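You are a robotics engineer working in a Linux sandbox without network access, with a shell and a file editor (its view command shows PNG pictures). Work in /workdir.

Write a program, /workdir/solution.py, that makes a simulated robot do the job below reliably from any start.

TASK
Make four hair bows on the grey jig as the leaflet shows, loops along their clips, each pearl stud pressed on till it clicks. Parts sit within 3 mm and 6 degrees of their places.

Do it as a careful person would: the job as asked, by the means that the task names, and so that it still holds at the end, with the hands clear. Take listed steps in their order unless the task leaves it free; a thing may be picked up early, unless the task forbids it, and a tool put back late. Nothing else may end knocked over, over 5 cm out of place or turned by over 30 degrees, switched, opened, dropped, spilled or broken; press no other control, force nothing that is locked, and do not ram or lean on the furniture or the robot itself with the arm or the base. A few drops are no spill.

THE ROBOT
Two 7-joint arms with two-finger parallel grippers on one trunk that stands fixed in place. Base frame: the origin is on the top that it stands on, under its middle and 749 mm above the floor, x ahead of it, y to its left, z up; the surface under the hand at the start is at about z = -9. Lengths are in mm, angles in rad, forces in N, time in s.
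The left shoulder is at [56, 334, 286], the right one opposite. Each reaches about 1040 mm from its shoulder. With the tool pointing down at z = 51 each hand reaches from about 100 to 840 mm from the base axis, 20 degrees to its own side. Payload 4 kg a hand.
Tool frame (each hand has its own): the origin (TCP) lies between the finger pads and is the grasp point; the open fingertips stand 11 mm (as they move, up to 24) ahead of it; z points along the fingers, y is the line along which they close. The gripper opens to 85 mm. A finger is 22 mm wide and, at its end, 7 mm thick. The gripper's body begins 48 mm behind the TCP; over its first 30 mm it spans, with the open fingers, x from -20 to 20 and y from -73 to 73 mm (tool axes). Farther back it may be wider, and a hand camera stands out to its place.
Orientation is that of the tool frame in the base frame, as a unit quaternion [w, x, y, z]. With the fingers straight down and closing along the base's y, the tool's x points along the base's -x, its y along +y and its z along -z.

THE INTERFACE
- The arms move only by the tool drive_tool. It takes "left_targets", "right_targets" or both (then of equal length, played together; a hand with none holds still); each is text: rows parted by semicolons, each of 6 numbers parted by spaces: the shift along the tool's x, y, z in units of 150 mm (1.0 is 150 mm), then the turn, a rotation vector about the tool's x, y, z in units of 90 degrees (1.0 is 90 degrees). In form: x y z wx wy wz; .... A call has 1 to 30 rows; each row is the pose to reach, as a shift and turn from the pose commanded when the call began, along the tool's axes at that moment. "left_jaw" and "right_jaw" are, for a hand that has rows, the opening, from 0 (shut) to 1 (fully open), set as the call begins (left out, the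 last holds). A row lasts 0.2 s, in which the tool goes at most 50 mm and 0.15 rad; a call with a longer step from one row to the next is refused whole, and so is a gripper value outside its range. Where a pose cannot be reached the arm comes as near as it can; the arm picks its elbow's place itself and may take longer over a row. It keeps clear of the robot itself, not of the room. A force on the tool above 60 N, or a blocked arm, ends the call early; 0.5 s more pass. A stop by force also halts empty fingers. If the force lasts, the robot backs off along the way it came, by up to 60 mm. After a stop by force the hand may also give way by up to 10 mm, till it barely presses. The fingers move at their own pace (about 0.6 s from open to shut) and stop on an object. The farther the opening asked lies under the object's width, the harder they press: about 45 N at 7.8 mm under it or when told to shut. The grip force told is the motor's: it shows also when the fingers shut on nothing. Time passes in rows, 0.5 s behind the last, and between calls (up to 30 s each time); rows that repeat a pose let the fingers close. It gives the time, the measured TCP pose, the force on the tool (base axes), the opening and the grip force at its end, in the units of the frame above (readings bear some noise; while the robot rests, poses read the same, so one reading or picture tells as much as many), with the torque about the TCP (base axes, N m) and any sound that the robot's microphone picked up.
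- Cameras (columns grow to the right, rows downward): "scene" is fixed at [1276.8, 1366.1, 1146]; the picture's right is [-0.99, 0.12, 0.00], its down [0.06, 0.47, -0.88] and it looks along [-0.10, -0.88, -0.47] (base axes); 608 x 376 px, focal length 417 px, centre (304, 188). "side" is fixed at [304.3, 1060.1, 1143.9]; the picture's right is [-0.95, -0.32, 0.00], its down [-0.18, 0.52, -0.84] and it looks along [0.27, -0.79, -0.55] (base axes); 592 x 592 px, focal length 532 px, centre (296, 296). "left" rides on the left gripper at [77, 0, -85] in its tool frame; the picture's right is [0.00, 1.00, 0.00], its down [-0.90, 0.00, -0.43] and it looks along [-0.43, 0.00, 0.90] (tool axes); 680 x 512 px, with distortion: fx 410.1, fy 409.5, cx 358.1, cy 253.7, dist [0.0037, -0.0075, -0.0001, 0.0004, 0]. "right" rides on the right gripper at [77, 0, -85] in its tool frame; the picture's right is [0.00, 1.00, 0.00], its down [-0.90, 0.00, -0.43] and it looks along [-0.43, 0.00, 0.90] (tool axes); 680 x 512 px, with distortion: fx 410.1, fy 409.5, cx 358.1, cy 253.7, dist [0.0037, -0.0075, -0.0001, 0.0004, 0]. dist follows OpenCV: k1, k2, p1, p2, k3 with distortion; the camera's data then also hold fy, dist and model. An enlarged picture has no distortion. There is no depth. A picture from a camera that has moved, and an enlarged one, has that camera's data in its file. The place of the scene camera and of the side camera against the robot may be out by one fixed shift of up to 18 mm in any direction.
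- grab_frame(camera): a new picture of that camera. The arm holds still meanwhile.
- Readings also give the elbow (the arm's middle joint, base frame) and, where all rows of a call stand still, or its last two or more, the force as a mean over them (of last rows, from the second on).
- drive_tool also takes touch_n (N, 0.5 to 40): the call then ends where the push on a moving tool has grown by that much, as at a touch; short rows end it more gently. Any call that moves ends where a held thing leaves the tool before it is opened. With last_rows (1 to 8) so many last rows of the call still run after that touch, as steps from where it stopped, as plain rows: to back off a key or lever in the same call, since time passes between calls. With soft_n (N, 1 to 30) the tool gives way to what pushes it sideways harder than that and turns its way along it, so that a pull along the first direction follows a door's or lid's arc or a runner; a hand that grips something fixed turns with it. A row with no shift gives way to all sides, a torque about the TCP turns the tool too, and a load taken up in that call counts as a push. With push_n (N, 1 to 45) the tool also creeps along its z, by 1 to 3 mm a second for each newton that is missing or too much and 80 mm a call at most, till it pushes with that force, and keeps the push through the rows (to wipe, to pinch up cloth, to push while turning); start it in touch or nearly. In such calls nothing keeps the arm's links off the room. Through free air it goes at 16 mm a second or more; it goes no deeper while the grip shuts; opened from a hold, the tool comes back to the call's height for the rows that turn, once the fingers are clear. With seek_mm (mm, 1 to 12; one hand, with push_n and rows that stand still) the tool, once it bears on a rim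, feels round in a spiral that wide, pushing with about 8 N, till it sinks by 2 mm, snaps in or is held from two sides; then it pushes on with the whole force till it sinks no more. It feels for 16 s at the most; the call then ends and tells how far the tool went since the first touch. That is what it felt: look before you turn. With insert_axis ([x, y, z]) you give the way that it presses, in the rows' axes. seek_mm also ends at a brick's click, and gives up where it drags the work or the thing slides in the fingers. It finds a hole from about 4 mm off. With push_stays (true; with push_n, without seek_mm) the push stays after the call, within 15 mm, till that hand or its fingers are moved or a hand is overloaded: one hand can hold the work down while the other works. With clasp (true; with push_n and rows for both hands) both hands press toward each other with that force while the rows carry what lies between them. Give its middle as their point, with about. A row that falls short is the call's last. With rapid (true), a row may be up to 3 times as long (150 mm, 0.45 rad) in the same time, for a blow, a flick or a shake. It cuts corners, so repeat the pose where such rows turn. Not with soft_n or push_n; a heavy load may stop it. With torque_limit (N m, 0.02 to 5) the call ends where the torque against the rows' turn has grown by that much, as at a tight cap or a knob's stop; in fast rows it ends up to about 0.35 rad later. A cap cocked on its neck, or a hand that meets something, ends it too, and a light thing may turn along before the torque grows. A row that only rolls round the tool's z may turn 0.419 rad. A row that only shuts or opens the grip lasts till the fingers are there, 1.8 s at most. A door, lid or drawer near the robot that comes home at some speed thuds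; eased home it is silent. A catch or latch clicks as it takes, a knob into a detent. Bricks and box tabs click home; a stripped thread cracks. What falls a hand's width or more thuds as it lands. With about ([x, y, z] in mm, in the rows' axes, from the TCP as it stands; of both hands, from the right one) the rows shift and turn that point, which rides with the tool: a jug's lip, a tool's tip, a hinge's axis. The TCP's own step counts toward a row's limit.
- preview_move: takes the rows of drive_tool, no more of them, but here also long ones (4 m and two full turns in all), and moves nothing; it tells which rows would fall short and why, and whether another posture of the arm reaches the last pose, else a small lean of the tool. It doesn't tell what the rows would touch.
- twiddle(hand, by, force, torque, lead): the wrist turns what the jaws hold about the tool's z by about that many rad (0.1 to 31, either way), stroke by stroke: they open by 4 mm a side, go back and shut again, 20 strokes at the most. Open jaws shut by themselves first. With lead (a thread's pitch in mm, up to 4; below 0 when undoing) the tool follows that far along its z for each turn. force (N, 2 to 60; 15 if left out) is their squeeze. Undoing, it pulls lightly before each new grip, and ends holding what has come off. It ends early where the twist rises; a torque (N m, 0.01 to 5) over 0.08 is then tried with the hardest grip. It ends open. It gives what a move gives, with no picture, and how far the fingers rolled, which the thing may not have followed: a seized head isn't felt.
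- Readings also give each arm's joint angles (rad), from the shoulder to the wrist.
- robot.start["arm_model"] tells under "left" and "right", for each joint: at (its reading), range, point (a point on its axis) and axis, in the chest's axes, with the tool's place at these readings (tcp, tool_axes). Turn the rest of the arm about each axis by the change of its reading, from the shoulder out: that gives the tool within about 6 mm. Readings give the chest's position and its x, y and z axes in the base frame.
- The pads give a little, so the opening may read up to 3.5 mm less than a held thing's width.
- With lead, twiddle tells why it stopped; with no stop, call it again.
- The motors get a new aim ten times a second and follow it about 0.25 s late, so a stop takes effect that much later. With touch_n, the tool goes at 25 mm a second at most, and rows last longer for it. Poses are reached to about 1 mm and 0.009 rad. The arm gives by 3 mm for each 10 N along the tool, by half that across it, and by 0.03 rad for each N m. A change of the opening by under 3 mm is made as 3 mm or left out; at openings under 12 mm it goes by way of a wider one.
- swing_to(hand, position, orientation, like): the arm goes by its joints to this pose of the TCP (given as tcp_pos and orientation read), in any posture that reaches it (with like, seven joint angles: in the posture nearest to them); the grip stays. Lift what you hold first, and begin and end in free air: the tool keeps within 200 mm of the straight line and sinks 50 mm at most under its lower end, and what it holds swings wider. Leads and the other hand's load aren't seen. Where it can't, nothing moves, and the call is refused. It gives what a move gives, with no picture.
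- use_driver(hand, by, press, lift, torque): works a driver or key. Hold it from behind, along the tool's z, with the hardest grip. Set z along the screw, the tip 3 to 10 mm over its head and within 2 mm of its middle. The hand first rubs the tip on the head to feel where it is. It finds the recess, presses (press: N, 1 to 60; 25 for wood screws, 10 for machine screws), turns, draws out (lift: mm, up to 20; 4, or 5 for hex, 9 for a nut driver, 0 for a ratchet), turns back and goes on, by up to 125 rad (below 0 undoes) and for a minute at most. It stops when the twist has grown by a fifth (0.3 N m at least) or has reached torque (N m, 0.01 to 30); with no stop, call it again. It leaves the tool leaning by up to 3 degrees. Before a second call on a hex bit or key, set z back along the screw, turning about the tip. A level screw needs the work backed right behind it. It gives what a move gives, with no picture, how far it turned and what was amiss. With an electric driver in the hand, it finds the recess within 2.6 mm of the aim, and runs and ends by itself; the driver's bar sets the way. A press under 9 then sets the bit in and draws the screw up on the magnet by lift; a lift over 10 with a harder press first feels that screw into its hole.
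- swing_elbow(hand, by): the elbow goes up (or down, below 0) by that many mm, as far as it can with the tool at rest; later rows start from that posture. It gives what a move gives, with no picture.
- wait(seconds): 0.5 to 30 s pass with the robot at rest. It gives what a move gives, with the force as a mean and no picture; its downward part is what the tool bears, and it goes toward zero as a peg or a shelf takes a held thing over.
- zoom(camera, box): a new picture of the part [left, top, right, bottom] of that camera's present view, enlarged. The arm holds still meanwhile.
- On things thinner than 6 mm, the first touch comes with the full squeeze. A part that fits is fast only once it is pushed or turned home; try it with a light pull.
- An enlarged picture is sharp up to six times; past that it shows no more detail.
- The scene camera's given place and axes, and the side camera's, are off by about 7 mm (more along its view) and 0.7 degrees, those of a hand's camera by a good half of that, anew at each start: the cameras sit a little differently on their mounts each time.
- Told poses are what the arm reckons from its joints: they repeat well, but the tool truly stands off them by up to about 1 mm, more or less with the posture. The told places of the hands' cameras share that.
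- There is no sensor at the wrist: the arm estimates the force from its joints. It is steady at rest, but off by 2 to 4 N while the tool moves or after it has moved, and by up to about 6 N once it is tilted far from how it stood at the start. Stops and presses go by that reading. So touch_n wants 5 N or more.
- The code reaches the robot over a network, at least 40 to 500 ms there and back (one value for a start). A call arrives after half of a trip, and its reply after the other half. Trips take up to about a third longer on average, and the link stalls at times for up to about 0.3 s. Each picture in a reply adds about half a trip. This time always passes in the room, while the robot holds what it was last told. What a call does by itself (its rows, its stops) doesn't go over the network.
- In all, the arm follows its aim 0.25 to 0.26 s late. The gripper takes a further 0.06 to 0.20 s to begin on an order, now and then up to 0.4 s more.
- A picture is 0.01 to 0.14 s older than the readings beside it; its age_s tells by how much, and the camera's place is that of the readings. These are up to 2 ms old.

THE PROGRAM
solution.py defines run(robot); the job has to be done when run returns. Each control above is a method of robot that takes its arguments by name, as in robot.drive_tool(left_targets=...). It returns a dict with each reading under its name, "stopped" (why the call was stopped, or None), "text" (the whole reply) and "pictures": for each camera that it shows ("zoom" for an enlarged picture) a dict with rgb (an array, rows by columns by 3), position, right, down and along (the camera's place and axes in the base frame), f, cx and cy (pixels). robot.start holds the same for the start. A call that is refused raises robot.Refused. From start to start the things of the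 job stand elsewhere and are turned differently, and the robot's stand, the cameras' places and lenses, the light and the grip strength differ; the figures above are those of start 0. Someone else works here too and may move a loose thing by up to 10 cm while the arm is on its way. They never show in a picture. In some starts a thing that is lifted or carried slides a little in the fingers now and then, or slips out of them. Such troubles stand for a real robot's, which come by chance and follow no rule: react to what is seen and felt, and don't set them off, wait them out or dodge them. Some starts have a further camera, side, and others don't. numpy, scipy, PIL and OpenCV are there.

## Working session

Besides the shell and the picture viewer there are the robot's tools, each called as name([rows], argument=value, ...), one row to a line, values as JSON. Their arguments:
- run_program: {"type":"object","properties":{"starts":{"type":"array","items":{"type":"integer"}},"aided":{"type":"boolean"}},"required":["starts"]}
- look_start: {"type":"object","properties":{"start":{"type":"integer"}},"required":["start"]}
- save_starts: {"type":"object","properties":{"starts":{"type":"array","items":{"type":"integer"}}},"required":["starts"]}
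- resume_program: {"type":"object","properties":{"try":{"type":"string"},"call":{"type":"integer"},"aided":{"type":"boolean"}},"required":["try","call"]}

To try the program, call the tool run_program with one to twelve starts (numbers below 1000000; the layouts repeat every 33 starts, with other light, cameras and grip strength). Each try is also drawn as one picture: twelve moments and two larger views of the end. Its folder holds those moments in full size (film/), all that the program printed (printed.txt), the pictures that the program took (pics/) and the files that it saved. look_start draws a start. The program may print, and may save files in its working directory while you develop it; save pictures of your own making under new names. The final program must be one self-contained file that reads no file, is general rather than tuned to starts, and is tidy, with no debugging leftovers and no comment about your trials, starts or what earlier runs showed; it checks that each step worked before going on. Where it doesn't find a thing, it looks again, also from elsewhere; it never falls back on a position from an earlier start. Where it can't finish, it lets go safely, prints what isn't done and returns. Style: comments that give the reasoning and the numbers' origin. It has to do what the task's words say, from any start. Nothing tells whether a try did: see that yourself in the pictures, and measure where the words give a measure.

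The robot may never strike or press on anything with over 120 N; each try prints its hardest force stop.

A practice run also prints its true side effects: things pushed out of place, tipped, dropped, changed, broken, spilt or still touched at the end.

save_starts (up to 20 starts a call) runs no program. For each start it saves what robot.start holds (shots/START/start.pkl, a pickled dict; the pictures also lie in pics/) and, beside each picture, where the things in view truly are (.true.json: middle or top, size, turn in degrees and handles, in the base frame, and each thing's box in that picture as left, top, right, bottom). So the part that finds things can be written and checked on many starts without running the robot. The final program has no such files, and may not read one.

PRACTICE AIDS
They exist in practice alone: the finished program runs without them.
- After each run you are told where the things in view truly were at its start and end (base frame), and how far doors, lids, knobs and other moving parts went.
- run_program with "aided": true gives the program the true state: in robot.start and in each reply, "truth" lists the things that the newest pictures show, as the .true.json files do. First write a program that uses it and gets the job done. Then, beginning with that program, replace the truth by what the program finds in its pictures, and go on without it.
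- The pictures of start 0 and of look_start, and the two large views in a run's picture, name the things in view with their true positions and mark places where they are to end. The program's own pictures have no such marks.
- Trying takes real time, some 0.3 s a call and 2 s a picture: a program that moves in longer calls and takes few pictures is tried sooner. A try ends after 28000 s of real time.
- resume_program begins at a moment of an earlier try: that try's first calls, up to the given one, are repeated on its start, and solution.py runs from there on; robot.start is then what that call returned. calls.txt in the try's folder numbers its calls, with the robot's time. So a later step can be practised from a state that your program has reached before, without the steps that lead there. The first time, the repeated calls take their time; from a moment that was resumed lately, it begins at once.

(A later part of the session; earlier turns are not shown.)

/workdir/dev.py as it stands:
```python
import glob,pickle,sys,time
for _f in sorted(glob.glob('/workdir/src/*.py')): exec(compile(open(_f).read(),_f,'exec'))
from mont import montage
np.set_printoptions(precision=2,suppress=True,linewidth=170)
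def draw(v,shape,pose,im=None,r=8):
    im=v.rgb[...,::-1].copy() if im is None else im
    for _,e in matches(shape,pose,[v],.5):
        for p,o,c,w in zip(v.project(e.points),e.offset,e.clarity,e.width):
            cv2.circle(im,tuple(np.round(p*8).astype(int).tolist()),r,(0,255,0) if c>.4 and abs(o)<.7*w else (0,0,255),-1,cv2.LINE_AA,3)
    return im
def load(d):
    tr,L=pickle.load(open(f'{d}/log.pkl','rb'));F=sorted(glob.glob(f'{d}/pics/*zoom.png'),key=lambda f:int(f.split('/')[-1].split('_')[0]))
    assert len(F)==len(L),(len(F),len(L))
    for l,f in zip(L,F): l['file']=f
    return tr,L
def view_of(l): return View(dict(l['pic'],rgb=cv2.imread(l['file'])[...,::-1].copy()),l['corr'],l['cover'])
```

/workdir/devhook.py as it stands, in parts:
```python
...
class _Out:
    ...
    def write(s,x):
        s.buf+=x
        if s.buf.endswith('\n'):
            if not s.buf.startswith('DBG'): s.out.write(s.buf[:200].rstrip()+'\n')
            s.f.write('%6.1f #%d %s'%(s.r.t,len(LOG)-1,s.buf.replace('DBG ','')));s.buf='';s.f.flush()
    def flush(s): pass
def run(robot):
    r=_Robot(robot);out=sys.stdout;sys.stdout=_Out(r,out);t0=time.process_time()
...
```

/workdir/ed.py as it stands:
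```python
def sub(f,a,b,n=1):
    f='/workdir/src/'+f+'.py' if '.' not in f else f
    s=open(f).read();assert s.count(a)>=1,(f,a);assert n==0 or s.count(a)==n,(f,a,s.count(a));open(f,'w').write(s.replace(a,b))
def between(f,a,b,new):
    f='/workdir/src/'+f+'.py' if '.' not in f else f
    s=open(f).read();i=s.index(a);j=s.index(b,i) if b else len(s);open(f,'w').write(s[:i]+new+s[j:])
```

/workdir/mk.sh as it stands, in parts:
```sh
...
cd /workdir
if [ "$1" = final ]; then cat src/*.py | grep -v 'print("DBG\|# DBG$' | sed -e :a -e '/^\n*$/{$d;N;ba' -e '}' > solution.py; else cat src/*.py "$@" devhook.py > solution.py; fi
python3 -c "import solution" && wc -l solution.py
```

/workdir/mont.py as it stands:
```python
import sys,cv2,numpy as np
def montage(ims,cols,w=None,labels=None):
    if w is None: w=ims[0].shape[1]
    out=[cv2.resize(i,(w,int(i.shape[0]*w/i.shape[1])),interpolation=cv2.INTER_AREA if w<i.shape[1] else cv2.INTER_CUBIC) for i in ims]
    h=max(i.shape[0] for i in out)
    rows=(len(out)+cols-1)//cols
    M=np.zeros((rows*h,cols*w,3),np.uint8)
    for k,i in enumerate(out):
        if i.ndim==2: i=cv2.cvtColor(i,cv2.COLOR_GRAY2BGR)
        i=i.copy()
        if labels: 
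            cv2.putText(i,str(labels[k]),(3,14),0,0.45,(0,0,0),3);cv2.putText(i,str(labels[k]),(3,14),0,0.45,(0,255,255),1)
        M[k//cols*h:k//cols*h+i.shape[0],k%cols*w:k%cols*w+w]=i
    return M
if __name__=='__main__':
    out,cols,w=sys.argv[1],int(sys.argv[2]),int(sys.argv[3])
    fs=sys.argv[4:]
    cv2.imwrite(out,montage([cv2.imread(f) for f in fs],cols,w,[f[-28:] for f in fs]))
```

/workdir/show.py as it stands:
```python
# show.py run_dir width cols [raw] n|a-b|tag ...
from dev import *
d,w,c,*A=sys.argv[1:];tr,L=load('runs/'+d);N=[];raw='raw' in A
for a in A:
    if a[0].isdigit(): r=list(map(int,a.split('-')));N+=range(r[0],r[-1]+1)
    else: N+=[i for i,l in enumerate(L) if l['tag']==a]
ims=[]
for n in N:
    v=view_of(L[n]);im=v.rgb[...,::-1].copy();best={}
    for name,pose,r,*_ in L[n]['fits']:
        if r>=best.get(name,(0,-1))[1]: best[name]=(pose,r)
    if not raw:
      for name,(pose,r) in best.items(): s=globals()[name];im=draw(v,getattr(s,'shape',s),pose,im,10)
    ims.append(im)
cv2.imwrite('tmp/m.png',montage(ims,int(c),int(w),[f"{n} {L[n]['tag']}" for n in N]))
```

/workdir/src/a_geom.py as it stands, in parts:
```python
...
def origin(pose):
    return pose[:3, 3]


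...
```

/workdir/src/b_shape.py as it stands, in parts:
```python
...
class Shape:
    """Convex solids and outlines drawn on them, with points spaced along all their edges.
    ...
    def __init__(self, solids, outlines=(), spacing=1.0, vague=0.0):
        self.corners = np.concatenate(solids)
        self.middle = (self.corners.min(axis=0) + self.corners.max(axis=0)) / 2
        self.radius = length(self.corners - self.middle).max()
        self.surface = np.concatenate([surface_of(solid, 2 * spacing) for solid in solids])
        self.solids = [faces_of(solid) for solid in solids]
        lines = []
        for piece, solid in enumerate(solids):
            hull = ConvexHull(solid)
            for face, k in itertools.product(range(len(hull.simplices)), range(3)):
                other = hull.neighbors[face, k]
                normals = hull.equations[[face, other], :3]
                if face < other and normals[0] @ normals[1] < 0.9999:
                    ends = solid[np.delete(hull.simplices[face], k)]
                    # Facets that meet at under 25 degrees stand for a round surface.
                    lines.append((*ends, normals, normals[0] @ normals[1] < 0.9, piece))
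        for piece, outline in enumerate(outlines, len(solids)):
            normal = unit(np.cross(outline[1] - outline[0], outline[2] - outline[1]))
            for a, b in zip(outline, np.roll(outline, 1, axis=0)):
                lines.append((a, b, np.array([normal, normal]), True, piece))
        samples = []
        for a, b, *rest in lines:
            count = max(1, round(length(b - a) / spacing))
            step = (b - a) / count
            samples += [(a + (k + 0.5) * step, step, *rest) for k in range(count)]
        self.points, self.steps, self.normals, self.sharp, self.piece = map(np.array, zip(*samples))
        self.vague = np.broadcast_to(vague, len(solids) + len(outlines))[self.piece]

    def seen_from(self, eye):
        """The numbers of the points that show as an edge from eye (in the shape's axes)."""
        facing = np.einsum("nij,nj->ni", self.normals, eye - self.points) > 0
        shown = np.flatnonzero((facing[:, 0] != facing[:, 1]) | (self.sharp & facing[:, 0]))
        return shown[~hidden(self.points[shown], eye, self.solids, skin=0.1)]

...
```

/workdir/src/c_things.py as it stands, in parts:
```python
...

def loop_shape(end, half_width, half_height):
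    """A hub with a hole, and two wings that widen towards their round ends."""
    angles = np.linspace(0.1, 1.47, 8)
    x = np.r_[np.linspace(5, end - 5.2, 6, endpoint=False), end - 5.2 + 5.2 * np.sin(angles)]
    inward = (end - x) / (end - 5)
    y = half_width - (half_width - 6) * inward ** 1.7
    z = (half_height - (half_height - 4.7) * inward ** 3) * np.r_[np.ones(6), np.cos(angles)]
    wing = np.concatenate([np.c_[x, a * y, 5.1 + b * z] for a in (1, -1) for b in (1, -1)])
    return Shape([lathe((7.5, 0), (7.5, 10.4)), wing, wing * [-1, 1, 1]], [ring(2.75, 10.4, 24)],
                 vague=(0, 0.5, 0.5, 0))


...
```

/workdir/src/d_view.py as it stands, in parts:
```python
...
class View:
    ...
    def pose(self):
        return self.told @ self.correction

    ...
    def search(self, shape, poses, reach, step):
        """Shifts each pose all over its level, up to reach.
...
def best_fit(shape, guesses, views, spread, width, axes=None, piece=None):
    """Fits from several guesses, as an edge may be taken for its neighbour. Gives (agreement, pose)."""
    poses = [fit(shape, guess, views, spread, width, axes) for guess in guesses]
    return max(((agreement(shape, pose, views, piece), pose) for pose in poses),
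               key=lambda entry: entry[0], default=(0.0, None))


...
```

run_program(starts=[0,1,12,19,48,11], aided=true)

```text
start 0: the program ran to its end; ended at 1093 s after 917 calls; force stops 0; side effects: none; picture: runs/013_start0/film.png
truly, at the start (base frame, mm): bow jig middle [446.0, -50.0, 2.0], turned 137.0 degrees; bow clip middle [553.0, -390.0, 12.0], turned -128.0 degrees; large ribbon loop middle [674.0, -163.0, 5.0], turned 147.0 degrees; small ribbon loop middle [260.0, 95.0, 4.0], turned 134.0 degrees; bow clip middle [719.0, -278.0, 20.0], turned 123.0 degrees; large ribbon loop middle [703.0, -112.0, 5.0], turned 149.0 degrees; small ribbon loop middle [222.0, 63.0, 4.0], turned 135.0 degrees; bow clip middle [776.0, -252.0, 20.0], turned -24.0 degrees; large ribbon loop middle [616.0, -263.0, 5.0], turned 151.0 degrees; small ribbon loop middle [354.0, 174.0, 4.0], turned -60.0 degrees; bow clip middle [754.0, -310.0, 20.0], turned -122.0 degrees; large ribbon loop middle [645.0, -213.0, 5.0], turned 153.0 degrees; small ribbon loop middle [306.0, 143.0, 4.0], turned 129.0 degrees; pearl stud middle [245.0, 182.0, 7.0], turned 168.0 degrees; pearl stud middle [350.0, 292.0, -1.0], turned -150.0 degrees; pearl stud middle [268.0, 262.0, 7.0], turned 157.0 degrees
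truly, at the end (base frame, mm): bow jig middle [446.0, -50.0, 2.0], turned 137.0 degrees; bow clip middle [378.0, -38.0, 28.0], turned -43.0 degrees; large ribbon loop middle [515.0, -62.0, 25.0], turned 137.0 degrees; small ribbon loop middle [515.0, -62.0, 35.0], turned -44.0 degrees; bow clip middle [431.0, 17.0, 28.0], turned 137.0 degrees; large ribbon loop middle [430.0, 18.0, 25.0], turned 135.0 degrees; small ribbon loop middle [431.0, 18.0, 35.0], turned -45.0 degrees; bow clip middle [515.0, -62.0, 28.0], turned -43.0 degrees; large ribbon loop middle [620.0, -262.0, 5.0], turned 148.0 degrees; small ribbon loop middle [354.0, 174.0, 4.0], turned -60.0 degrees; bow clip middle [463.0, -117.0, 28.0], turned -43.0 degrees; large ribbon loop middle [379.0, -38.0, 25.0], turned 136.0 degrees; small ribbon loop middle [379.0, -37.0, 35.0], turned -44.0 degrees; pearl stud middle [378.0, -38.0, 49.0], turned 125.0 degrees; pearl stud middle [515.0, -62.0, 49.0], turned 167.0 degrees; pearl stud middle [268.0, 262.0, 7.0], turned 157.0 degrees
The large loop for bow 1: it doesn't sit in the fingers as it should
The large loop for bow 3: it doesn't sit in the fingers as it should
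The large loop for bow 4: it doesn't sit in the fingers as it should
The large loop for bow 3: it isn't under the fingers
The large loop for bow 4: it doesn't sit in the fingers as it should
The large loop for bow 4: it doesn't sit in the fingers as it should
The large loop for bow 4: it doesn't sit in the fingers as it should
The large loop for bow 4: it doesn't sit in the fingers as it should
The large loop for bow 4: it doesn't sit in the fingers as it should
[(4, True), (4, True), (4, True), (1, False)]

start 1: the program ran to its end; ended at 1448 s after 1035 calls; force stops 0; side effects: none; picture: runs/013_start1/film.png
truly, at the start (base frame, mm): bow jig middle [441.0, -44.0, 5.0], turned 136.0 degrees; bow clip middle [619.0, -266.0, 23.0], turned 33.0 degrees; large ribbon loop middle [680.0, -162.0, 8.0], turned 131.0 degrees; small ribbon loop middle [231.0, 216.0, 7.0], turned -41.0 degrees; bow clip middle [705.0, -270.0, 23.0], turned 46.0 degrees; large ribbon loop middle [722.0, -122.0, 8.0], turned 133.0 degrees; small ribbon loop middle [229.0, 82.0, 7.0], turned 138.0 degrees; bow clip middle [769.0, -164.0, 23.0], turned 48.0 degrees; large ribbon loop middle [595.0, -419.0, 0.0], turned -141.0 degrees; small ribbon loop middle [349.0, 207.0, 7.0], turned 135.0 degrees; bow clip middle [803.0, -206.0, 23.0], turned 131.0 degrees; large ribbon loop middle [639.0, -203.0, 8.0], turned 137.0 degrees; small ribbon loop middle [340.0, 316.0, -1.0], turned 162.0 degrees; pearl stud middle [350.0, 157.0, 10.0], turned 150.0 degrees; pearl stud middle [312.0, 176.0, 10.0], turned 71.0 degrees; pearl stud middle [239.0, 268.0, 10.0], turned 64.0 degrees
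truly, at the end (base frame, mm): bow jig middle [441.0, -44.0, 5.0], turned 136.0 degrees; bow clip middle [373.0, -31.0, 31.0], turned 137.0 degrees; large ribbon loop middle [683.0, -160.0, 8.0], turned 130.0 degrees; small ribbon loop middle [231.0, 216.0, 7.0], turned -41.0 degrees; bow clip middle [509.0, -56.0, 31.0], turned 135.0 degrees; large ribbon loop middle [720.0, -117.0, 8.0], turned 133.0 degrees; small ribbon loop middle [229.0, 82.0, 7.0], turned 138.0 degrees; bow clip middle [426.0, 24.0, 31.0], turned 136.0 degrees; large ribbon loop middle [540.0, -328.0, 0.0], turned -168.0 degrees; small ribbon loop middle [349.0, 207.0, 7.0], turned 135.0 degrees; bow clip middle [456.0, -111.0, 31.0], turned 136.0 degrees; large ribbon loop middle [642.0, -203.0, 8.0], turned 137.0 degrees; small ribbon loop middle [340.0, 316.0, -1.0], turned 162.0 degrees; pearl stud middle [350.0, 157.0, 10.0], turned 150.0 degrees; pearl stud middle [312.0, 176.0, 10.0], turned 71.0 degrees; pearl stud middle [239.0, 268.0, 10.0], turned 64.0 degrees
The large loop for bow 1: it doesn't sit in the fingers as it should
The large loop for bow 2: it doesn't sit in the fingers as it should
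The large loop for bow 3: it doesn't sit in the fingers as it should
The large loop for bow 4: it doesn't sit in the fingers as it should
The large loop for bow 1: it doesn't sit in the fingers as it should
The large loop for bow 2: it doesn't sit in the fingers as it should
The large loop for bow 3: it doesn't sit in the fingers as it should
The large loop for bow 4: it doesn't sit in the fingers as it should
The large loop for bow 1: it doesn't sit in the fingers as it should
The large loop for bow 2: it doesn't sit in the fingers as it should
The large loop for bow 3: it doesn't sit in the fingers as it should
The large loop for bow 4: stopped in row 6 (right hand): the held thing left the tool; the commanded pose is now the measured one
The large loop for bow 1: it doesn't sit in the fingers as it should
The large loop for bow 2: it doesn't sit in the fingers as it should
The large loop for bow 3: it doesn't sit in the fingers as it should
The large loop for bow 4: it doesn't sit in the fingers as it should
The large loop for bow 1: it doesn't sit in the fingers as it should
The large loop for bow 2: it doesn't sit in the fingers as it should
The large loop for bow 3: it doesn't sit in the fingers as it should
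The large loop for bow 4: it doesn't sit in the fingers as it should
The large loop for bow 1: it doesn't sit in the fingers as it should
The large loop for bow 2: it doesn't sit in the fingers as it should
The large loop for bow 3: it doesn't sit in the fingers as it should
The large loop for bow 4: it doesn't sit in the fingers as it should
[(1, False), (1, False), (1, False), (1, False)]

start 12: the program ran to its end; ended at 1506 s after 1134 calls; force stops 0; side effects: none; picture: runs/013_start12/film.png
truly, at the start (base frame, mm): bow jig middle [417.0, -102.0, 2.0], turned 128.0 degrees; bow clip middle [533.0, -486.0, 12.0], turned -77.0 degrees; large ribbon loop middle [643.0, -259.0, 5.0], turned 127.0 degrees; small ribbon loop middle [422.0, 195.0, -3.0], turned -123.0 degrees; bow clip middle [658.0, -393.0, 20.0], turned 126.0 degrees; large ribbon loop middle [688.0, -222.0, 5.0], turned 129.0 degrees; small ribbon loop middle [223.0, 51.0, 5.0], turned 130.0 degrees; bow clip middle [710.0, -213.0, 20.0], turned -50.0 degrees; large ribbon loop middle [448.0, -450.0, -3.0], turned 44.0 degrees; small ribbon loop middle [337.0, 101.0, 5.0], turned 139.0 degrees; bow clip middle [754.0, -348.0, 20.0], turned 128.0 degrees; large ribbon loop middle [594.0, -330.0, 5.0], turned 116.0 degrees; small ribbon loop middle [302.0, 192.0, 5.0], turned -161.0 degrees; pearl stud middle [380.0, 126.0, 7.0], turned 132.0 degrees; pearl stud middle [369.0, 155.0, 7.0], turned -139.0 degrees; pearl stud middle [148.0, 67.0, -1.0], turned 152.0 degrees
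truly, at the end (base frame, mm): bow jig middle [417.0, -102.0, 2.0], turned 128.0 degrees; bow clip middle [423.0, -171.0, 28.0], turned -52.0 degrees; large ribbon loop middle [678.0, -336.0, 5.0], turned 127.0 degrees; small ribbon loop middle [422.0, 195.0, -3.0], turned -123.0 degrees; bow clip middle [411.0, -33.0, 28.0], turned 128.0 degrees; large ribbon loop middle [689.0, -218.0, 5.0], turned 127.0 degrees; small ribbon loop middle [223.0, 51.0, 5.0], turned 130.0 degrees; bow clip middle [351.0, -80.0, 28.0], turned -52.0 degrees; large ribbon loop middle [447.0, -455.0, -3.0], turned 43.0 degrees; small ribbon loop middle [337.0, 101.0, 5.0], turned 139.0 degrees; bow clip middle [483.0, -124.0, 28.0], turned 128.0 degrees; large ribbon loop middle [595.0, -325.0, 5.0], turned 116.0 degrees; small ribbon loop middle [302.0, 192.0, 5.0], turned -161.0 degrees; pearl stud middle [380.0, 126.0, 7.0], turned 132.0 degrees; pearl stud middle [369.0, 155.0, 7.0], turned -139.0 degrees; pearl stud middle [148.0, 67.0, -1.0], turned 152.0 degrees
The clip for bow 3: stopped in row 4 (right hand): the held thing left the tool; the commanded pose is now the measured one
The large loop for bow 1: the arm can't bring it to its place
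The large loop for bow 2: the arm can't bring it to its place
The large loop for bow 3: it doesn't sit in the fingers as it should
The large loop for bow 4: it doesn't sit in the fingers as it should
The large loop for bow 1: the arm can't bring it to its place
The large loop for bow 2: the arm can't bring it to its place
The large loop for bow 3: it isn't under the fingers
The large loop for bow 4: it doesn't sit in the fingers as it should
The large loop for bow 1: the arm can't bring it to its place
The large loop for bow 2: the arm can't bring it to its place
The large loop for bow 3: it doesn't sit in the fingers as it should
The large loop for bow 4: it doesn't sit in the fingers as it should
The large loop for bow 1: the arm can't bring it to its place
The large loop for bow 2: the arm can't bring it to its place
The large loop for bow 3: it doesn't sit in the fingers as it should
The large loop for bow 4: it doesn't sit in the fingers as it should
The large loop for bow 1: the arm can't bring it to its place
The large loop for bow 2: the arm can't bring it to its place
The large loop for bow 3: it doesn't sit in the fingers as it should
The large loop for bow 4: it doesn't sit in the fingers as it should
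The large loop for bow 1: the arm can't bring it to its place
The large loop for bow 2: the arm can't bring it to its place
The large loop for bow 3: it doesn't sit in the fingers as it should
The large loop for bow 4: it doesn't sit in the fingers as it should
[(1, False), (1, False), (1, False), (1, False)]

start 19: the program ran to its end; ended at 1589 s after 1057 calls; force stops 0; side effects: none; picture: runs/013_start19/film.png
truly, at the start (base frame, mm): bow jig middle [419.0, 72.0, 4.0], turned -144.0 degrees; bow clip middle [466.0, -297.0, 1.0], turned -62.0 degrees; large ribbon loop middle [567.0, -106.0, 7.0], turned 130.0 degrees; small ribbon loop middle [261.0, 178.0, 7.0], turned 136.0 degrees; bow clip middle [606.0, -231.0, 22.0], turned 134.0 degrees; large ribbon loop middle [609.0, -66.0, 7.0], turned 132.0 degrees; small ribbon loop middle [217.0, 140.0, 7.0], turned 133.0 degrees; bow clip middle [661.0, -198.0, 22.0], turned 48.0 degrees; large ribbon loop middle [483.0, -186.0, 7.0], turned 134.0 degrees; small ribbon loop middle [362.0, 242.0, 7.0], turned -45.0 degrees; bow clip middle [690.0, -151.0, 22.0], turned 130.0 degrees; large ribbon loop middle [525.0, -146.0, 7.0], turned 136.0 degrees; small ribbon loop middle [305.0, 216.0, 7.0], turned 127.0 degrees; pearl stud middle [146.0, 191.0, 9.0], turned 23.0 degrees; pearl stud middle [138.0, 235.0, 9.0], turned -151.0 degrees; pearl stud middle [243.0, 267.0, 9.0], turned -103.0 degrees
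truly, at the end (base frame, mm): bow jig middle [419.0, 72.0, 4.0], turned -144.0 degrees; bow clip middle [395.0, 7.0, 30.0], turned -143.0 degrees; large ribbon loop middle [573.0, -105.0, 7.0], turned 131.0 degrees; small ribbon loop middle [261.0, 178.0, 7.0], turned 136.0 degrees; bow clip middle [350.0, 69.0, 30.0], turned -144.0 degrees; large ribbon loop middle [618.0, -64.0, 7.0], turned 133.0 degrees; small ribbon loop middle [217.0, 140.0, 7.0], turned 133.0 degrees; bow clip middle [488.0, 76.0, 30.0], turned 36.0 degrees; large ribbon loop middle [535.0, -214.0, 7.0], turned 135.0 degrees; small ribbon loop middle [362.0, 242.0, 7.0], turned -45.0 degrees; bow clip middle [443.0, 137.0, 30.0], turned -143.0 degrees; large ribbon loop middle [532.0, -145.0, 7.0], turned 136.0 degrees; small ribbon loop middle [305.0, 216.0, 7.0], turned 127.0 degrees; pearl stud middle [146.0, 191.0, 9.0], turned 23.0 degrees; pearl stud middle [138.0, 235.0, 9.0], turned -151.0 degrees; pearl stud middle [243.0, 267.0, 9.0], turned -103.0 degrees
The large loop for bow 1: it doesn't sit in the fingers as it should
The large loop for bow 2: it doesn't sit in the fingers as it should
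The large loop for bow 3: it doesn't sit in the fingers as it should
The large loop for bow 4: it doesn't sit in the fingers as it should
The large loop for bow 1: it doesn't sit in the fingers as it should
The large loop for bow 2: it doesn't sit in the fingers as it should
The large loop for bow 3: it doesn't sit in the fingers as it should
The large loop for bow 4: it doesn't sit in the fingers as it should
The large loop for bow 1: it doesn't sit in the fingers as it should
The large loop for bow 2: it doesn't sit in the fingers as it should
The large loop for bow 3: it doesn't sit in the fingers as it should
The large loop for bow 4: it doesn't sit in the fingers as it should
The large loop for bow 1: it doesn't sit in the fingers as it should
The large loop for bow 2: it doesn't sit in the fingers as it should
The large loop for bow 3: it doesn't sit in the fingers as it should
The large loop for bow 4: it doesn't sit in the fingers as it should
The large loop for bow 1: it doesn't sit in the fingers as it should
The large loop for bow 2: it isn't under the fingers
The large loop for bow 3: it doesn't sit in the fingers as it should
The large loop for bow 4: it doesn't sit in the fingers as it should
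The large loop for bow 1: it doesn't sit in the fingers as it should
The large loop for bow 2: it doesn't sit in the fingers as it should
The large loop for bow 3: it doesn't sit in the fingers as it should
The large loop for bow 4: it doesn't sit in the fingers as it should
[(1, False), (1, False), (1, False), (1, False)]

start 48: the program ran to its end; ended at 1832 s after 1056 calls; force stops 0; side effects: none; picture: runs/013_start48/film.png
truly, at the start (base frame, mm): bow jig middle [498.0, 30.0, 5.0], turned 41.0 degrees; bow clip middle [614.0, -446.0, 15.0], turned 30.0 degrees; large ribbon loop middle [689.0, -127.0, 8.0], turned 148.0 degrees; small ribbon loop middle [233.0, 168.0, 7.0], turned 29.0 degrees; bow clip middle [763.0, -234.0, 23.0], turned 152.0 degrees; large ribbon loop middle [717.0, -76.0, 8.0], turned 150.0 degrees; small ribbon loop middle [263.0, 77.0, 7.0], turned 142.0 degrees; bow clip middle [791.0, -183.0, 23.0], turned 150.0 degrees; large ribbon loop middle [639.0, -356.0, 0.0], turned 176.0 degrees; small ribbon loop middle [317.0, 104.0, 7.0], turned -140.0 degrees; bow clip middle [786.0, -116.0, 23.0], turned 97.0 degrees; large ribbon loop middle [661.0, -177.0, 8.0], turned 154.0 degrees; small ribbon loop middle [358.0, 209.0, 7.0], turned -131.0 degrees; pearl stud middle [331.0, 235.0, 10.0], turned 59.0 degrees; pearl stud middle [449.0, 224.0, 2.0], turned 60.0 degrees; pearl stud middle [211.0, 118.0, 10.0], turned -123.0 degrees
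truly, at the end (base frame, mm): bow jig middle [498.0, 31.0, 5.0], turned 42.0 degrees; bow clip middle [430.0, 21.0, 31.0], turned 41.0 degrees; large ribbon loop middle [691.0, -125.0, 8.0], turned 147.0 degrees; small ribbon loop middle [233.0, 168.0, 7.0], turned 29.0 degrees; bow clip middle [480.0, -36.0, 31.0], turned -139.0 degrees; large ribbon loop middle [718.0, -72.0, 8.0], turned 150.0 degrees; small ribbon loop middle [263.0, 77.0, 7.0], turned 142.0 degrees; bow clip middle [566.0, 41.0, 31.0], turned -139.0 degrees; large ribbon loop middle [637.0, -356.0, 0.0], turned 176.0 degrees; small ribbon loop middle [317.0, 104.0, 7.0], turned -140.0 degrees; bow clip middle [516.0, 97.0, 31.0], turned -138.0 degrees; large ribbon loop middle [692.0, -226.0, 8.0], turned 152.0 degrees; small ribbon loop middle [358.0, 209.0, 7.0], turned -131.0 degrees; pearl stud middle [331.0, 235.0, 10.0], turned 59.0 degrees; pearl stud middle [449.0, 224.0, 2.0], turned 60.0 degrees; pearl stud middle [235.0, 37.0, 2.0], turned -102.0 degrees
The large loop for bow 1: it isn't under the fingers
The large loop for bow 2: it doesn't sit in the fingers as it should
The large loop for bow 3: it doesn't sit in the fingers as it should
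The large loop for bow 4: it doesn't sit in the fingers as it should
The large loop for bow 1: it doesn't sit in the fingers as it should
The large loop for bow 2: it doesn't sit in the fingers as it should
The large loop for bow 3: it doesn't sit in the fingers as it should
The large loop for bow 4: it doesn't sit in the fingers as it should
The large loop for bow 1: it doesn't sit in the fingers as it should
The large loop for bow 2: it doesn't sit in the fingers as it should
The large loop for bow 3: it doesn't sit in the fingers as it should
The large loop for bow 4: it doesn't sit in the fingers as it should
The large loop for bow 1: it doesn't sit in the fingers as it should
The large loop for bow 2: it doesn't sit in the fingers as it should
The large loop for bow 3: it doesn't sit in the fingers as it should
The large loop for bow 4: it doesn't sit in the fingers as it should
The large loop for bow 1: it doesn't sit in the fingers as it should
The large loop for bow 2: it doesn't sit in the fingers as it should
The large loop for bow 3: it doesn't sit in the fingers as it should
The large loop for bow 4: it doesn't sit in the fingers as it should
The large loop for bow 1: it doesn't sit in the fingers as it should
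The large loop for bow 2: it doesn't sit in the fingers as it should
The large loop for bow 3: it doesn't sit in the fingers as it should
The large loop for bow 4: it doesn't sit in the fingers as it should
[(1, False), (1, False), (1, False), (1, False)]

start 11: the program crashed; ended at 1098 s after 928 calls; force stops 0; side effects: none; picture: runs/013_start11/film.png
truly, at the start (base frame, mm): bow jig middle [435.0, -18.0, 7.0], turned 133.0 degrees; bow clip middle [627.0, -273.0, 25.0], turned 118.0 degrees; large ribbon loop middle [652.0, -135.0, 10.0], turned 136.0 degrees; small ribbon loop middle [269.0, 174.0, 9.0], turned 122.0 degrees; bow clip middle [691.0, -229.0, 25.0], turned -58.0 degrees; large ribbon loop middle [690.0, -91.0, 10.0], turned 138.0 degrees; small ribbon loop middle [248.0, 122.0, 9.0], turned 144.0 degrees; bow clip middle [818.0, -269.0, 3.0], turned -130.0 degrees; large ribbon loop middle [492.0, -455.0, 2.0], turned -43.0 degrees; small ribbon loop middle [354.0, 260.0, 9.0], turned 141.0 degrees; bow clip middle [711.0, -170.0, 25.0], turned -142.0 degrees; large ribbon loop middle [614.0, -178.0, 10.0], turned 142.0 degrees; small ribbon loop middle [319.0, 214.0, 9.0], turned 138.0 degrees; pearl stud middle [242.0, 246.0, 12.0], turned 55.0 degrees; pearl stud middle [204.0, 261.0, 12.0], turned 7.0 degrees; pearl stud middle [232.0, 65.0, 4.0], turned 127.0 degrees
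truly, at the end (base frame, mm): bow jig middle [435.0, -18.0, 7.0], turned 133.0 degrees; bow clip middle [369.0, -1.0, 33.0], turned 133.0 degrees; large ribbon loop middle [652.0, -135.0, 10.0], turned 136.0 degrees; small ribbon loop middle [269.0, 174.0, 9.0], turned 122.0 degrees; bow clip middle [447.0, -86.0, 33.0], turned -47.0 degrees; large ribbon loop middle [465.0, 59.0, 18.0], turned -62.0 degrees; small ribbon loop middle [248.0, 122.0, 9.0], turned 144.0 degrees; bow clip middle [818.0, -269.0, 3.0], turned -130.0 degrees; large ribbon loop middle [495.0, -457.0, 2.0], turned -43.0 degrees; small ribbon loop middle [354.0, 260.0, 9.0], turned 141.0 degrees; bow clip middle [424.0, 51.0, 33.0], turned -48.0 degrees; large ribbon loop middle [613.0, -178.0, 10.0], turned 142.0 degrees; small ribbon loop middle [319.0, 214.0, 9.0], turned 138.0 degrees; pearl stud middle [242.0, 246.0, 12.0], turned 55.0 degrees; pearl stud middle [204.0, 261.0, 12.0], turned 7.0 degrees; pearl stud middle [232.0, 65.0, 4.0], turned 127.0 degrees
ne
The clip for bow 3: the fingers can't get at it
The clip for bow 3: the fingers can't get at it
The clip for bow 2: it isn't where it was seen
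The clip for bow 3: the fingers can't get at it
The clip for bow 3: the fingers can't get at it
The clip for bow 3: the fingers can't get at it
The clip for bow 3: the fingers can't get at it
The large loop for bow 1: it doesn't sit in the fingers as it should
The large loop for bow 2: stopped in row 3 (right hand): the held thing left the tool; the commanded pose is now the measured one
The large loop for bow 4: it doesn't sit in the fingers as it should
The large loop for bow 1: it doesn't sit in the fingers as it should
The large loop for bow 2: it doesn't sit in the fingers as it should
The large loop for bow 4: it doesn't sit in the fingers as it should
The large loop for bow 1: it doesn't sit in the fingers as it should
The large loop for bow 2: it doesn't sit in the fingers as it should

Traceback (most recent call last):
  File "solution.py", line 1532, in work
    self.mount(kind, bow)
    ~~~~~~~~~~^^^^^^^^^^^
  File "solution.py", line 1502, in mount
    self.insert(bow)
    ~~~~~~~~~~~^^^^^
  File "solution.py", line 1427, in insert
    tool = self.line_up(bow.goal_for(kind), tool)
  File "solution.py", line 1416, in line_up
    self.check_load()
    ~~~~~~~~~~~~~~~^^
  File "solution.py", line 1373, in check_load
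    raise Trouble("it doesn't sit in the fingers as it should")
<run_path>.Trouble: it doesn't sit in the fingers as it should

During handling of the above exception, another exception occurred:

Traceback (most recent call last):
  File "solution.py", line 1599, in run
    try:_run(r)
        ~~~~^^^
  File "solution.py", line 1544, in run
    maker.work()
    ~~~~~~~~~~^^
  File "solution.py", line 1535, in work
    self.recover()
    ~~~~~~~~~~~~^^
  File "solution.py", line 1519, in recover
    if not pilot.fly(self.source, margin=0):
           ~~~~~~~~~^^^^^^^^^^^^^^^^^^^^^^^
  File "solution.py", line 821, in fly
    self.drive(flight)
    ~~~~~~~~~~^^^^^^^^
  File "solution.py", line 839, in drive
    raise Trouble(stopped or "the arm fell short")
<run_path>.Trouble: stopped in row 4 (right hand): the held thing left the tool; the commanded pose is now the measured one
```

```bash
cd /workdir; for s in 0 19; do grep ' load \| shut ' runs/013_start$s/log.txt | cut -c8-170 | sed -n '9,24p'; done; N=$(grep ' load ' runs/013_start0/log.txt | sed -n '5,10p' | sed 's/.*#\([0-9]*\) .*/\1/'); python3 show.py 013_start0 520 3 $N
```

```text
#133 shut 16.1 28.5 [ 0.4   0.55 26.08]
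#136 load [ 0.   -0.01  1.11 -0.   -0.08  0.16] 0.35 16.1 T[-0.6  0.1  1.4] yaw -0.1 tilt 0
#141 shut 15.5 25.6 [-0.02  0.52 26.58]
#144 load [ 0.01 -0.01  0.34 -0.   -0.01 -0.1 ] 0.39 15.5 T[-0.8  0.   1.4] yaw 0.0 tilt 0
#149 shut 15.5 26.2 [ 0.27 -0.18 25.88]
#152 load [-0.    0.01 -1.52  0.    0.06 -0.67] 0.26 15.5 T[ 0.9 -0.5 -0.8] yaw 0.7 tilt 0
#157 shut 15.5 26.5 [ 0.44  0.18 26.78]
#160 load [ 0.01  0.01  0.08 -0.   -0.    0.14] 0.33 15.5 T[-0.3 -0.7  0.9] yaw -0.2 tilt 0
#165 shut 15.5 26.2 [ 0.1  -0.04 25.88]
#168 load [ 0.01 -0.01  0.79  0.   -0.02 -0.42] 0.38 15.5 T[-0.9  0.   1.7] yaw 0.1 tilt 0
#180 shut 16.1 27.2 [ 0.36 -0.17 26.28]
#183 load [ 0.01  0.02  1.09  0.   -0.01  0.82] 0.33 16.1 T[-0.9  0.3  1.5] yaw -0.9 tilt 0
#188 shut 15.5 26.4 [ 0.16  0.21 26.08]
#191 load [-0.01 -0.   -0.43  0.    0.    0.37] 0.4 14.9 T[ 0.3 -0.2  0.1] yaw -0.4 tilt 1
#196 shut 15.5 26.4 [-0.15  0.16 26.38]
#199 load [ 0.   -0.01  0.8  -0.    0.02 -0.58] 0.34 15.5 T[-1.  -0.4  1.8] yaw 0.6 tilt 0
#93 shut 4.4 67.7 [-16.26   0.18  41.87]
#96 load [-0.23 -0.09  0.21 -0.24 -0.01  0.21] 0.87 4.4 T[-0.7  0.9  1.3] yaw 0.2 tilt 0
#101 shut 14.0 39.6 [-0.59 -0.29 26.69]
#104 load [-0.   -0.03  1.72 -0.   -0.01  0.26] 0.23 14.0 T[-1.1  0.1  2. ] yaw -0.7 tilt 0
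#109 shut 14.4 42.1 [-0.08  0.27 26.19]
#112 load [-0.    0.01  1.38 -0.    0.02  0.47] 0.21 14.4 T[-1. -0.  1.] yaw -0.2 tilt 0
#117 shut 14.4 42.5 [-0.09 -0.26 25.99]
#120 load [-0.    0.01  1.17  0.    0.05  0.17] 0.24 14.4 T[-0.4 -0.4  1.7] yaw -0.8 tilt 0
#125 shut 14.4 45.1 [ 0.05  0.47 25.69]
#128 load [-0.   -0.    1.19  0.    0.04  0.07] 0.25 14.4 T[-1.5 -0.   0.7] yaw 0.2 tilt 0
#133 shut 14.0 41.1 [-0.35  0.39 26.39]
#136 load [-0.01 -0.   -1.06  0.    0.09 -0.05] 0.29 14.0 T[ 0.1 -0.2 -1.4] yaw 0.5 tilt 0
#141 shut 14.0 42.6 [ 0.04  0.39 25.69]
#144 load [ 0.    0.01  1.46  0.   -0.05  0.04] 0.27 14.0 T[-0.4  0.4  1.4] yaw -0.5 tilt 0
#149 shut 14.4 41.1 [ 0.26  0.05 25.69]
#152 load [ 0.    0.02  1.22  0.    0.01 -0.01] 0.24 14.4 T[-1.1  0.1  1.3] yaw 0.4 tilt 0
```

View /workdir/tmp/m.png

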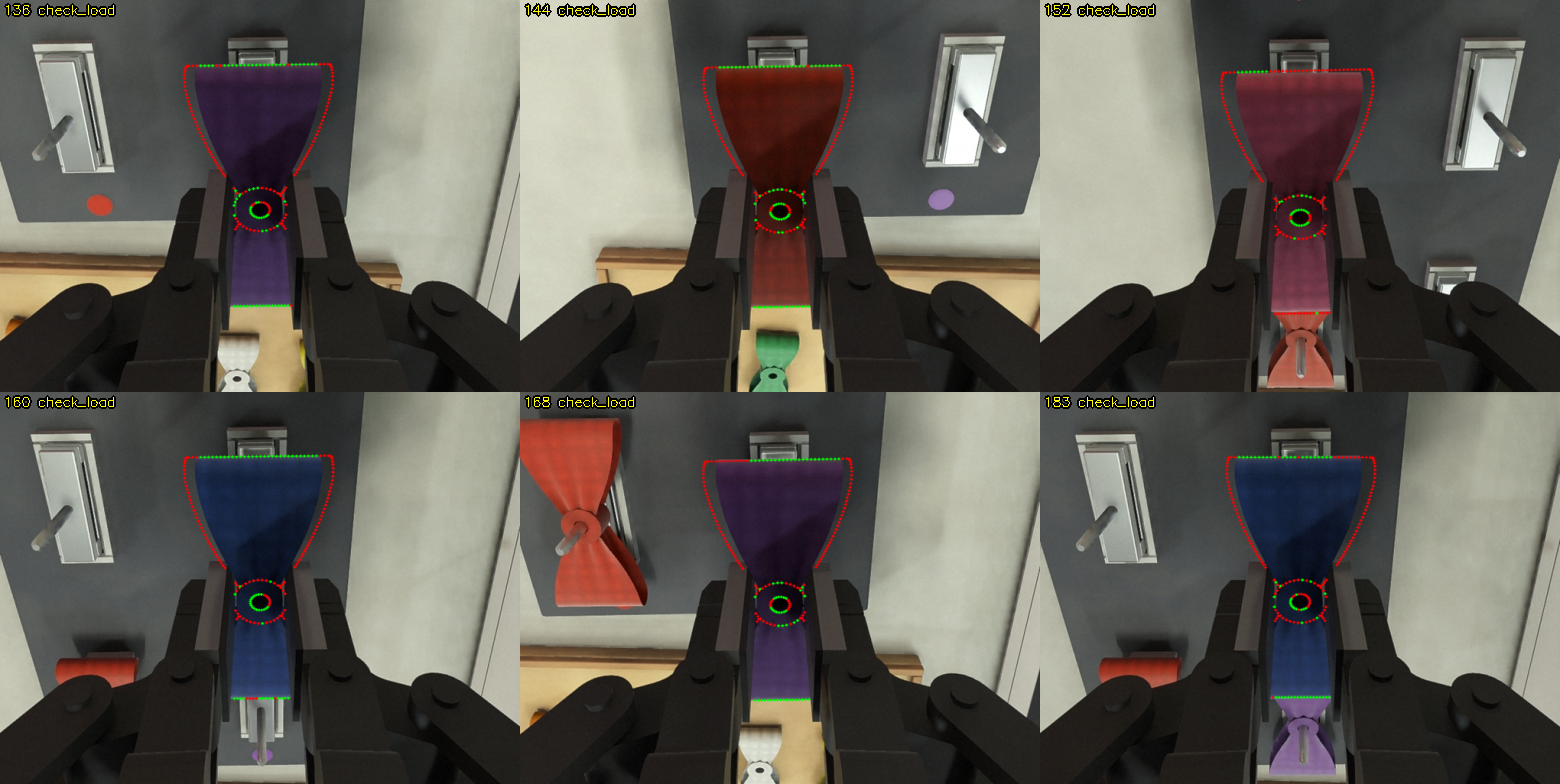

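```bash
cd /workdir && python3 - <<'E'
from ed import *
sub('c_things','def loop_shape(end, half_width, half_height):','def loop_shape(end, half_width, half_height):')
sub('b_shape','''        self.corners = np.concatenate(solids)
''','''        self.recipe = solids, outlines, spacing, vague
        self.corners = np.concatenate(solids)
''')
sub('b_shape','''    def seen_from(''','''    def narrowed(self, share):
        """The same shape, squashed to a share of its size along y."""
        solids, outlines, *rest = self.recipe
        return Shape(*([piece * (1, share, 1) for piece in pieces] for pieces in (solids, outlines)), *rest)

    def seen_from(''')
sub('devhook.py',"if not s.buf.startswith('DBG'): s.out.write(s.buf[:200].rstrip()+'\\n')","if not s.buf.startswith('DBG'):\n                s.k=getattr(s,'k',0)+1\n                if s.k<5 or not s.buf.startswith('The '): s.out.write(s.buf[:100].rstrip()+'\\n')")
E
python3 - <<'E'
from dev import *
import re
for s in (0,1,19,48):
    tr,L=load(f'runs/013_start{s}');k=0
    for line in open(f'runs/013_start{s}/log.txt'):
        m=re.search(r'#(\d+) load \[.*?\] (\S+) (\S+)',line)
        if not m: continue
        l=L[int(m[1])];name,pose,_=l['fits'][0]
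        if name not in('LARGE','SMALL'):
            if name=='STUD': print(line[8:].strip())
            continue
        k+=1
        if k>4 and name=='LARGE': continue
        v=view_of(l);sh=globals()[name].shape;R=[]
        for q in np.arange(.7,1.01,.02):
            sc,p=best_fit(sh.narrowed(q),[pose],[v],(.1,.3,2,.002,.005,.05),1.5,pose[:3,:3]);R.append((round(sc,2),round(q,2),origin(p)-origin(pose)))
        print(s,m[1],name,m[3],m[2],max(R,key=lambda r:r[0]))
E
```

```text
0 136 LARGE 16.1 0.35 (np.float64(0.72), np.float64(0.86), array([0.1 , 0.09, 0.08]))
0 144 LARGE 15.5 0.39 (np.float64(0.79), np.float64(0.86), array([0.04, 0.03, 0.19]))
0 152 LARGE 15.5 0.26 (np.float64(0.66), np.float64(0.84), array([0.04, 0.06, 0.66]))
0 160 LARGE 15.5 0.33 (np.float64(0.75), np.float64(0.86), array([0.09, 0.08, 0.36]))
0 233 SMALL 15.5 0.4 (np.float64(0.67), np.float64(0.88), array([0.06, 0.07, 0.11]))
0 241 SMALL 15.2 0.5 (np.float64(0.78), np.float64(0.9), array([ 0.05,  0.06, -0.04]))
0 249 SMALL 15.5 0.51 (np.float64(0.77), np.float64(0.9), array([ 0.07,  0.06, -0.08]))
257 load [-0.01 -0.09  0.11 -0.   -0.01  0.  ] 0.76 16.1 T[-0.1  0.3 -0.9] yaw 0.0 tilt 0
267 load [-0.01 -0.1  -0.34 -0.   -0.02 -0.01] 0.77 16.1 T?
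277 load [-0.   -0.07 -0.51 -0.    0.   -0.  ] 0.82 16.1 T[ 1.1  0.2 -1.1] yaw 0.0 tilt 0
1 101 LARGE 14.3 0.23 (np.float64(0.67), np.float64(0.78), array([-0.17, -0.18,  0.06]))
1 109 LARGE 14.7 0.28 (np.float64(0.67), np.float64(0.78), array([-0.14, -0.13,  0.13]))
1 117 LARGE 14.3 0.26 (np.float64(0.71), np.float64(0.8), array([-0.19, -0.2 , -0.28]))
1 125 LARGE 14.7 0.2 (np.float64(0.62), np.float64(0.78), array([-0.12, -0.11,  0.77]))
19 104 LARGE 14.0 0.23 (np.float64(0.67), np.float64(0.78), array([-0.07,  0.11, -0.09]))
19 112 LARGE 14.4 0.21 (np.float64(0.67), np.float64(0.78), array([-0.1 ,  0.14, -0.09]))
19 120 LARGE 14.4 0.24 (np.float64(0.66), np.float64(0.78), array([-0.11,  0.15, -0.02]))
19 128 LARGE 14.4 0.25 (np.float64(0.72), np.float64(0.78), array([-0.07,  0.1 , -0.02]))
48 120 LARGE 14.8 0.24 (np.float64(0.64), np.float64(0.8), array([-0.04,  0.04,  0.15]))
48 128 LARGE 14.4 0.32 (np.float64(0.75), np.float64(0.8), array([-0.08,  0.09,  0.07]))
48 136 LARGE 14.4 0.15 (np.float64(0.52), np.float64(0.78), array([-0.08,  0.08,  0.86]))
48 144 LARGE 14.8 0.14 (np.float64(0.52), np.float64(0.78), array([-0.11,  0.11,  1.12]))
```

```bash
cd /workdir && awk '/==== small loop 0/{f=1} f' runs/013_start0/log.txt | grep -v 'colours\|swing' | cut -c8-150 | sed -n '1,15p;44,100p'
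```

```text
#227 ==== small loop 0
#229 measure small loop [306.29 143.36  -0.76] [8.12 0.73 0.74] T[0.3 0.4 0.4] yaw -0.0 tilt 0
#229 flat 0.74 T[0.3 0.4 0.3] yaw -0.0 tilt 0
#229 grasp [306.31 143.44  25.37] -51 [-0.  0.] 25 [ 0.    0.   26.25]
#230 above [-0.23 -0.17 -0.01] 0.81
#230 shut 15.5 25.6 [ 0.14 -0.95 26.38]
#232 post [-0.23  0.39 -0.  ] 0.8
#232 site 0 [-0.11  0.12 -0.  ] 0.66
#233 load [-0.01  0.01 -0.34 -0.    0.04 -0.61] 0.4 15.5 T[ 1.5 -0.3 -0.4] yaw 0.8 tilt 0
#233 down [0. 0.] [0.15 0.2  0.05] [ 1.5 -1.9  6.1] 15.5
#235 measure small loop [378.55 -37.01  30.21] [39.09  0.16  0.72] T[ 0.6 -0.   0.4] yaw -0.9 tilt 0
#235 misfit [ 0.38 -0.58  0.01  0.03 -0.16  1.99] []
#235 ==== small loop 1
#237 measure small loop [222.19  63.38  -0.62] [8.26 0.61 0.79] T[0.2 0.4 0.6] yaw -0.0 tilt 0
#237 flat 0.77 T[0.2 0.4 0.3] yaw -0.1 tilt 0
#256 site 0 [-0.6   0.52 -0.  ] 0.58
#257 load [-0.01 -0.09  0.11 -0.   -0.01  0.  ] 0.76 16.1 T[-0.1  0.3 -0.9] yaw 0.0 tilt 0
#257 down [0. 0.] [0.23 0.2  1.5 ] [ 0.6 -1.6  7.5] 16.1
#259 measure stud [379.08 -37.45  44.  ] [52.88  0.39  0.71] T[ 1.1 -0.5  2.1] yaw 0.0 tilt 0
#259 misfit [-0.75  0.38 -3.38 -0.15 -0.36 -0.03] []
#259 touch [ 0.28 -0.03  1.15]
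#259 push 14 [0.98 0.57 0.75] [-0.5 -1.7 13.4] 0.0
#259 !! drive_tool heard: snap
#259 push 22 [3.38 2.77 0.25] [-2.7 -2.2 20.9] 0.0
#261 measure stud [378.87 -37.49  41.3 ] [50.18  0.12  0.72] T[0.9 0.5 0.4] yaw 0.0 tilt 0
#261 misfit [-0.55  0.42 -0.68 -0.11 -0.07 -0.02] ['heard: snap']
#261 ==== stud 1
#263 measure stud [303.18 225.5   -1.01] [7.87 0.31 0.71] T?
#263 flat 0.71 T?
#263 grasp [303.26 225.56  25.34] -120 [-0.  0.] 26 [ 0.    0.   26.22]
#264 above [-0.58 -0.06  0.  ] 0.85
#264 shut 16.1 29.3 [ 0.15 -0.06 25.78]
#266 post [-0.67 -0.13  0.  ] 0.65
#266 site 1 [ 0.15 -0.5   0.  ] 0.58
#267 load [-0.01 -0.1  -0.34 -0.   -0.02 -0.01] 0.77 16.1 T?
#267 down [0. 0.] [0.95 0.46 1.84] [ 1.8 -1.9  9. ] 16.1
#269 measure stud [431.52  17.27  42.22] [51.09  0.69  0.84] T?
#269 misfit [-0.62  0.26 -1.59 -0.36  0.59 -0.05] []
#269 touch [0.9  0.56 1.35]
#269 !! drive_tool heard: snap
#269 push 14 [2.5  2.46 0.45] [-0.4 -2.5 11.3] 0.0
#271 measure stud [431.13  17.3   40.53] [49.41  0.2   0.8 ] T?
#271 misfit [-0.23  0.24  0.09  0.15 -0.13 -0.06] ['heard: snap']
#271 ==== stud 2
#273 measure stud [350.38 291.41  -8.9 ] [-0.02  3.99  0.71] T[ 0.6 -0.1  0.2] yaw 0.0 tilt 0
#273 flat 0.69 T[0.7 0.1 0.2] yaw 0.0 tilt 0
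#273 grasp [350.71 292.11  17.34] -120 [-0.  0.] 26 [ 0.    0.   26.22]
#274 above [-0.29 -0.14  0.  ] 0.93
#274 shut 16.1 26.1 [ 0.17 -0.58 26.48]
#276 post [-0.15 -0.53 -0.  ] 0.59
#276 site 2 [ 0.26 -0.14 -0.  ] 0.64
#277 load [-0.   -0.07 -0.51 -0.    0.   -0.  ] 0.82 16.1 T[ 1.1  0.2 -1.1] yaw 0.0 tilt 0
#277 down [0. 0.] [0.96 0.43 2.01] [-1.3 -1.2  6.5] 16.1
#279 measure stud [515.26 -62.13  42.31] [51.18  0.56  0.79] T[ 0.2 -0.2  0.4] yaw 0.0 tilt 0
#279 misfit [ 0.09  0.14 -1.68 -0.45  0.34  0.04] []
#279 touch [0.45 0.5  1.44]
#279 !! drive_tool heard: snap
#279 push 14 [2.45 2.5  0.34] [ 0.  -0.7 14.8] 0.0
#281 measure stud [515.68 -62.42  40.45] [49.33  0.22  0.74] T[ 0.6 -0.4 -0.4] yaw 0.0 tilt 0
#281 misfit [-0.33  0.43  0.17  0.08  0.2   0.03] ['heard: snap']
#281 [(4, True), (4, True), (4, True), (1, False)]
#281 cpu 156.548609184
```

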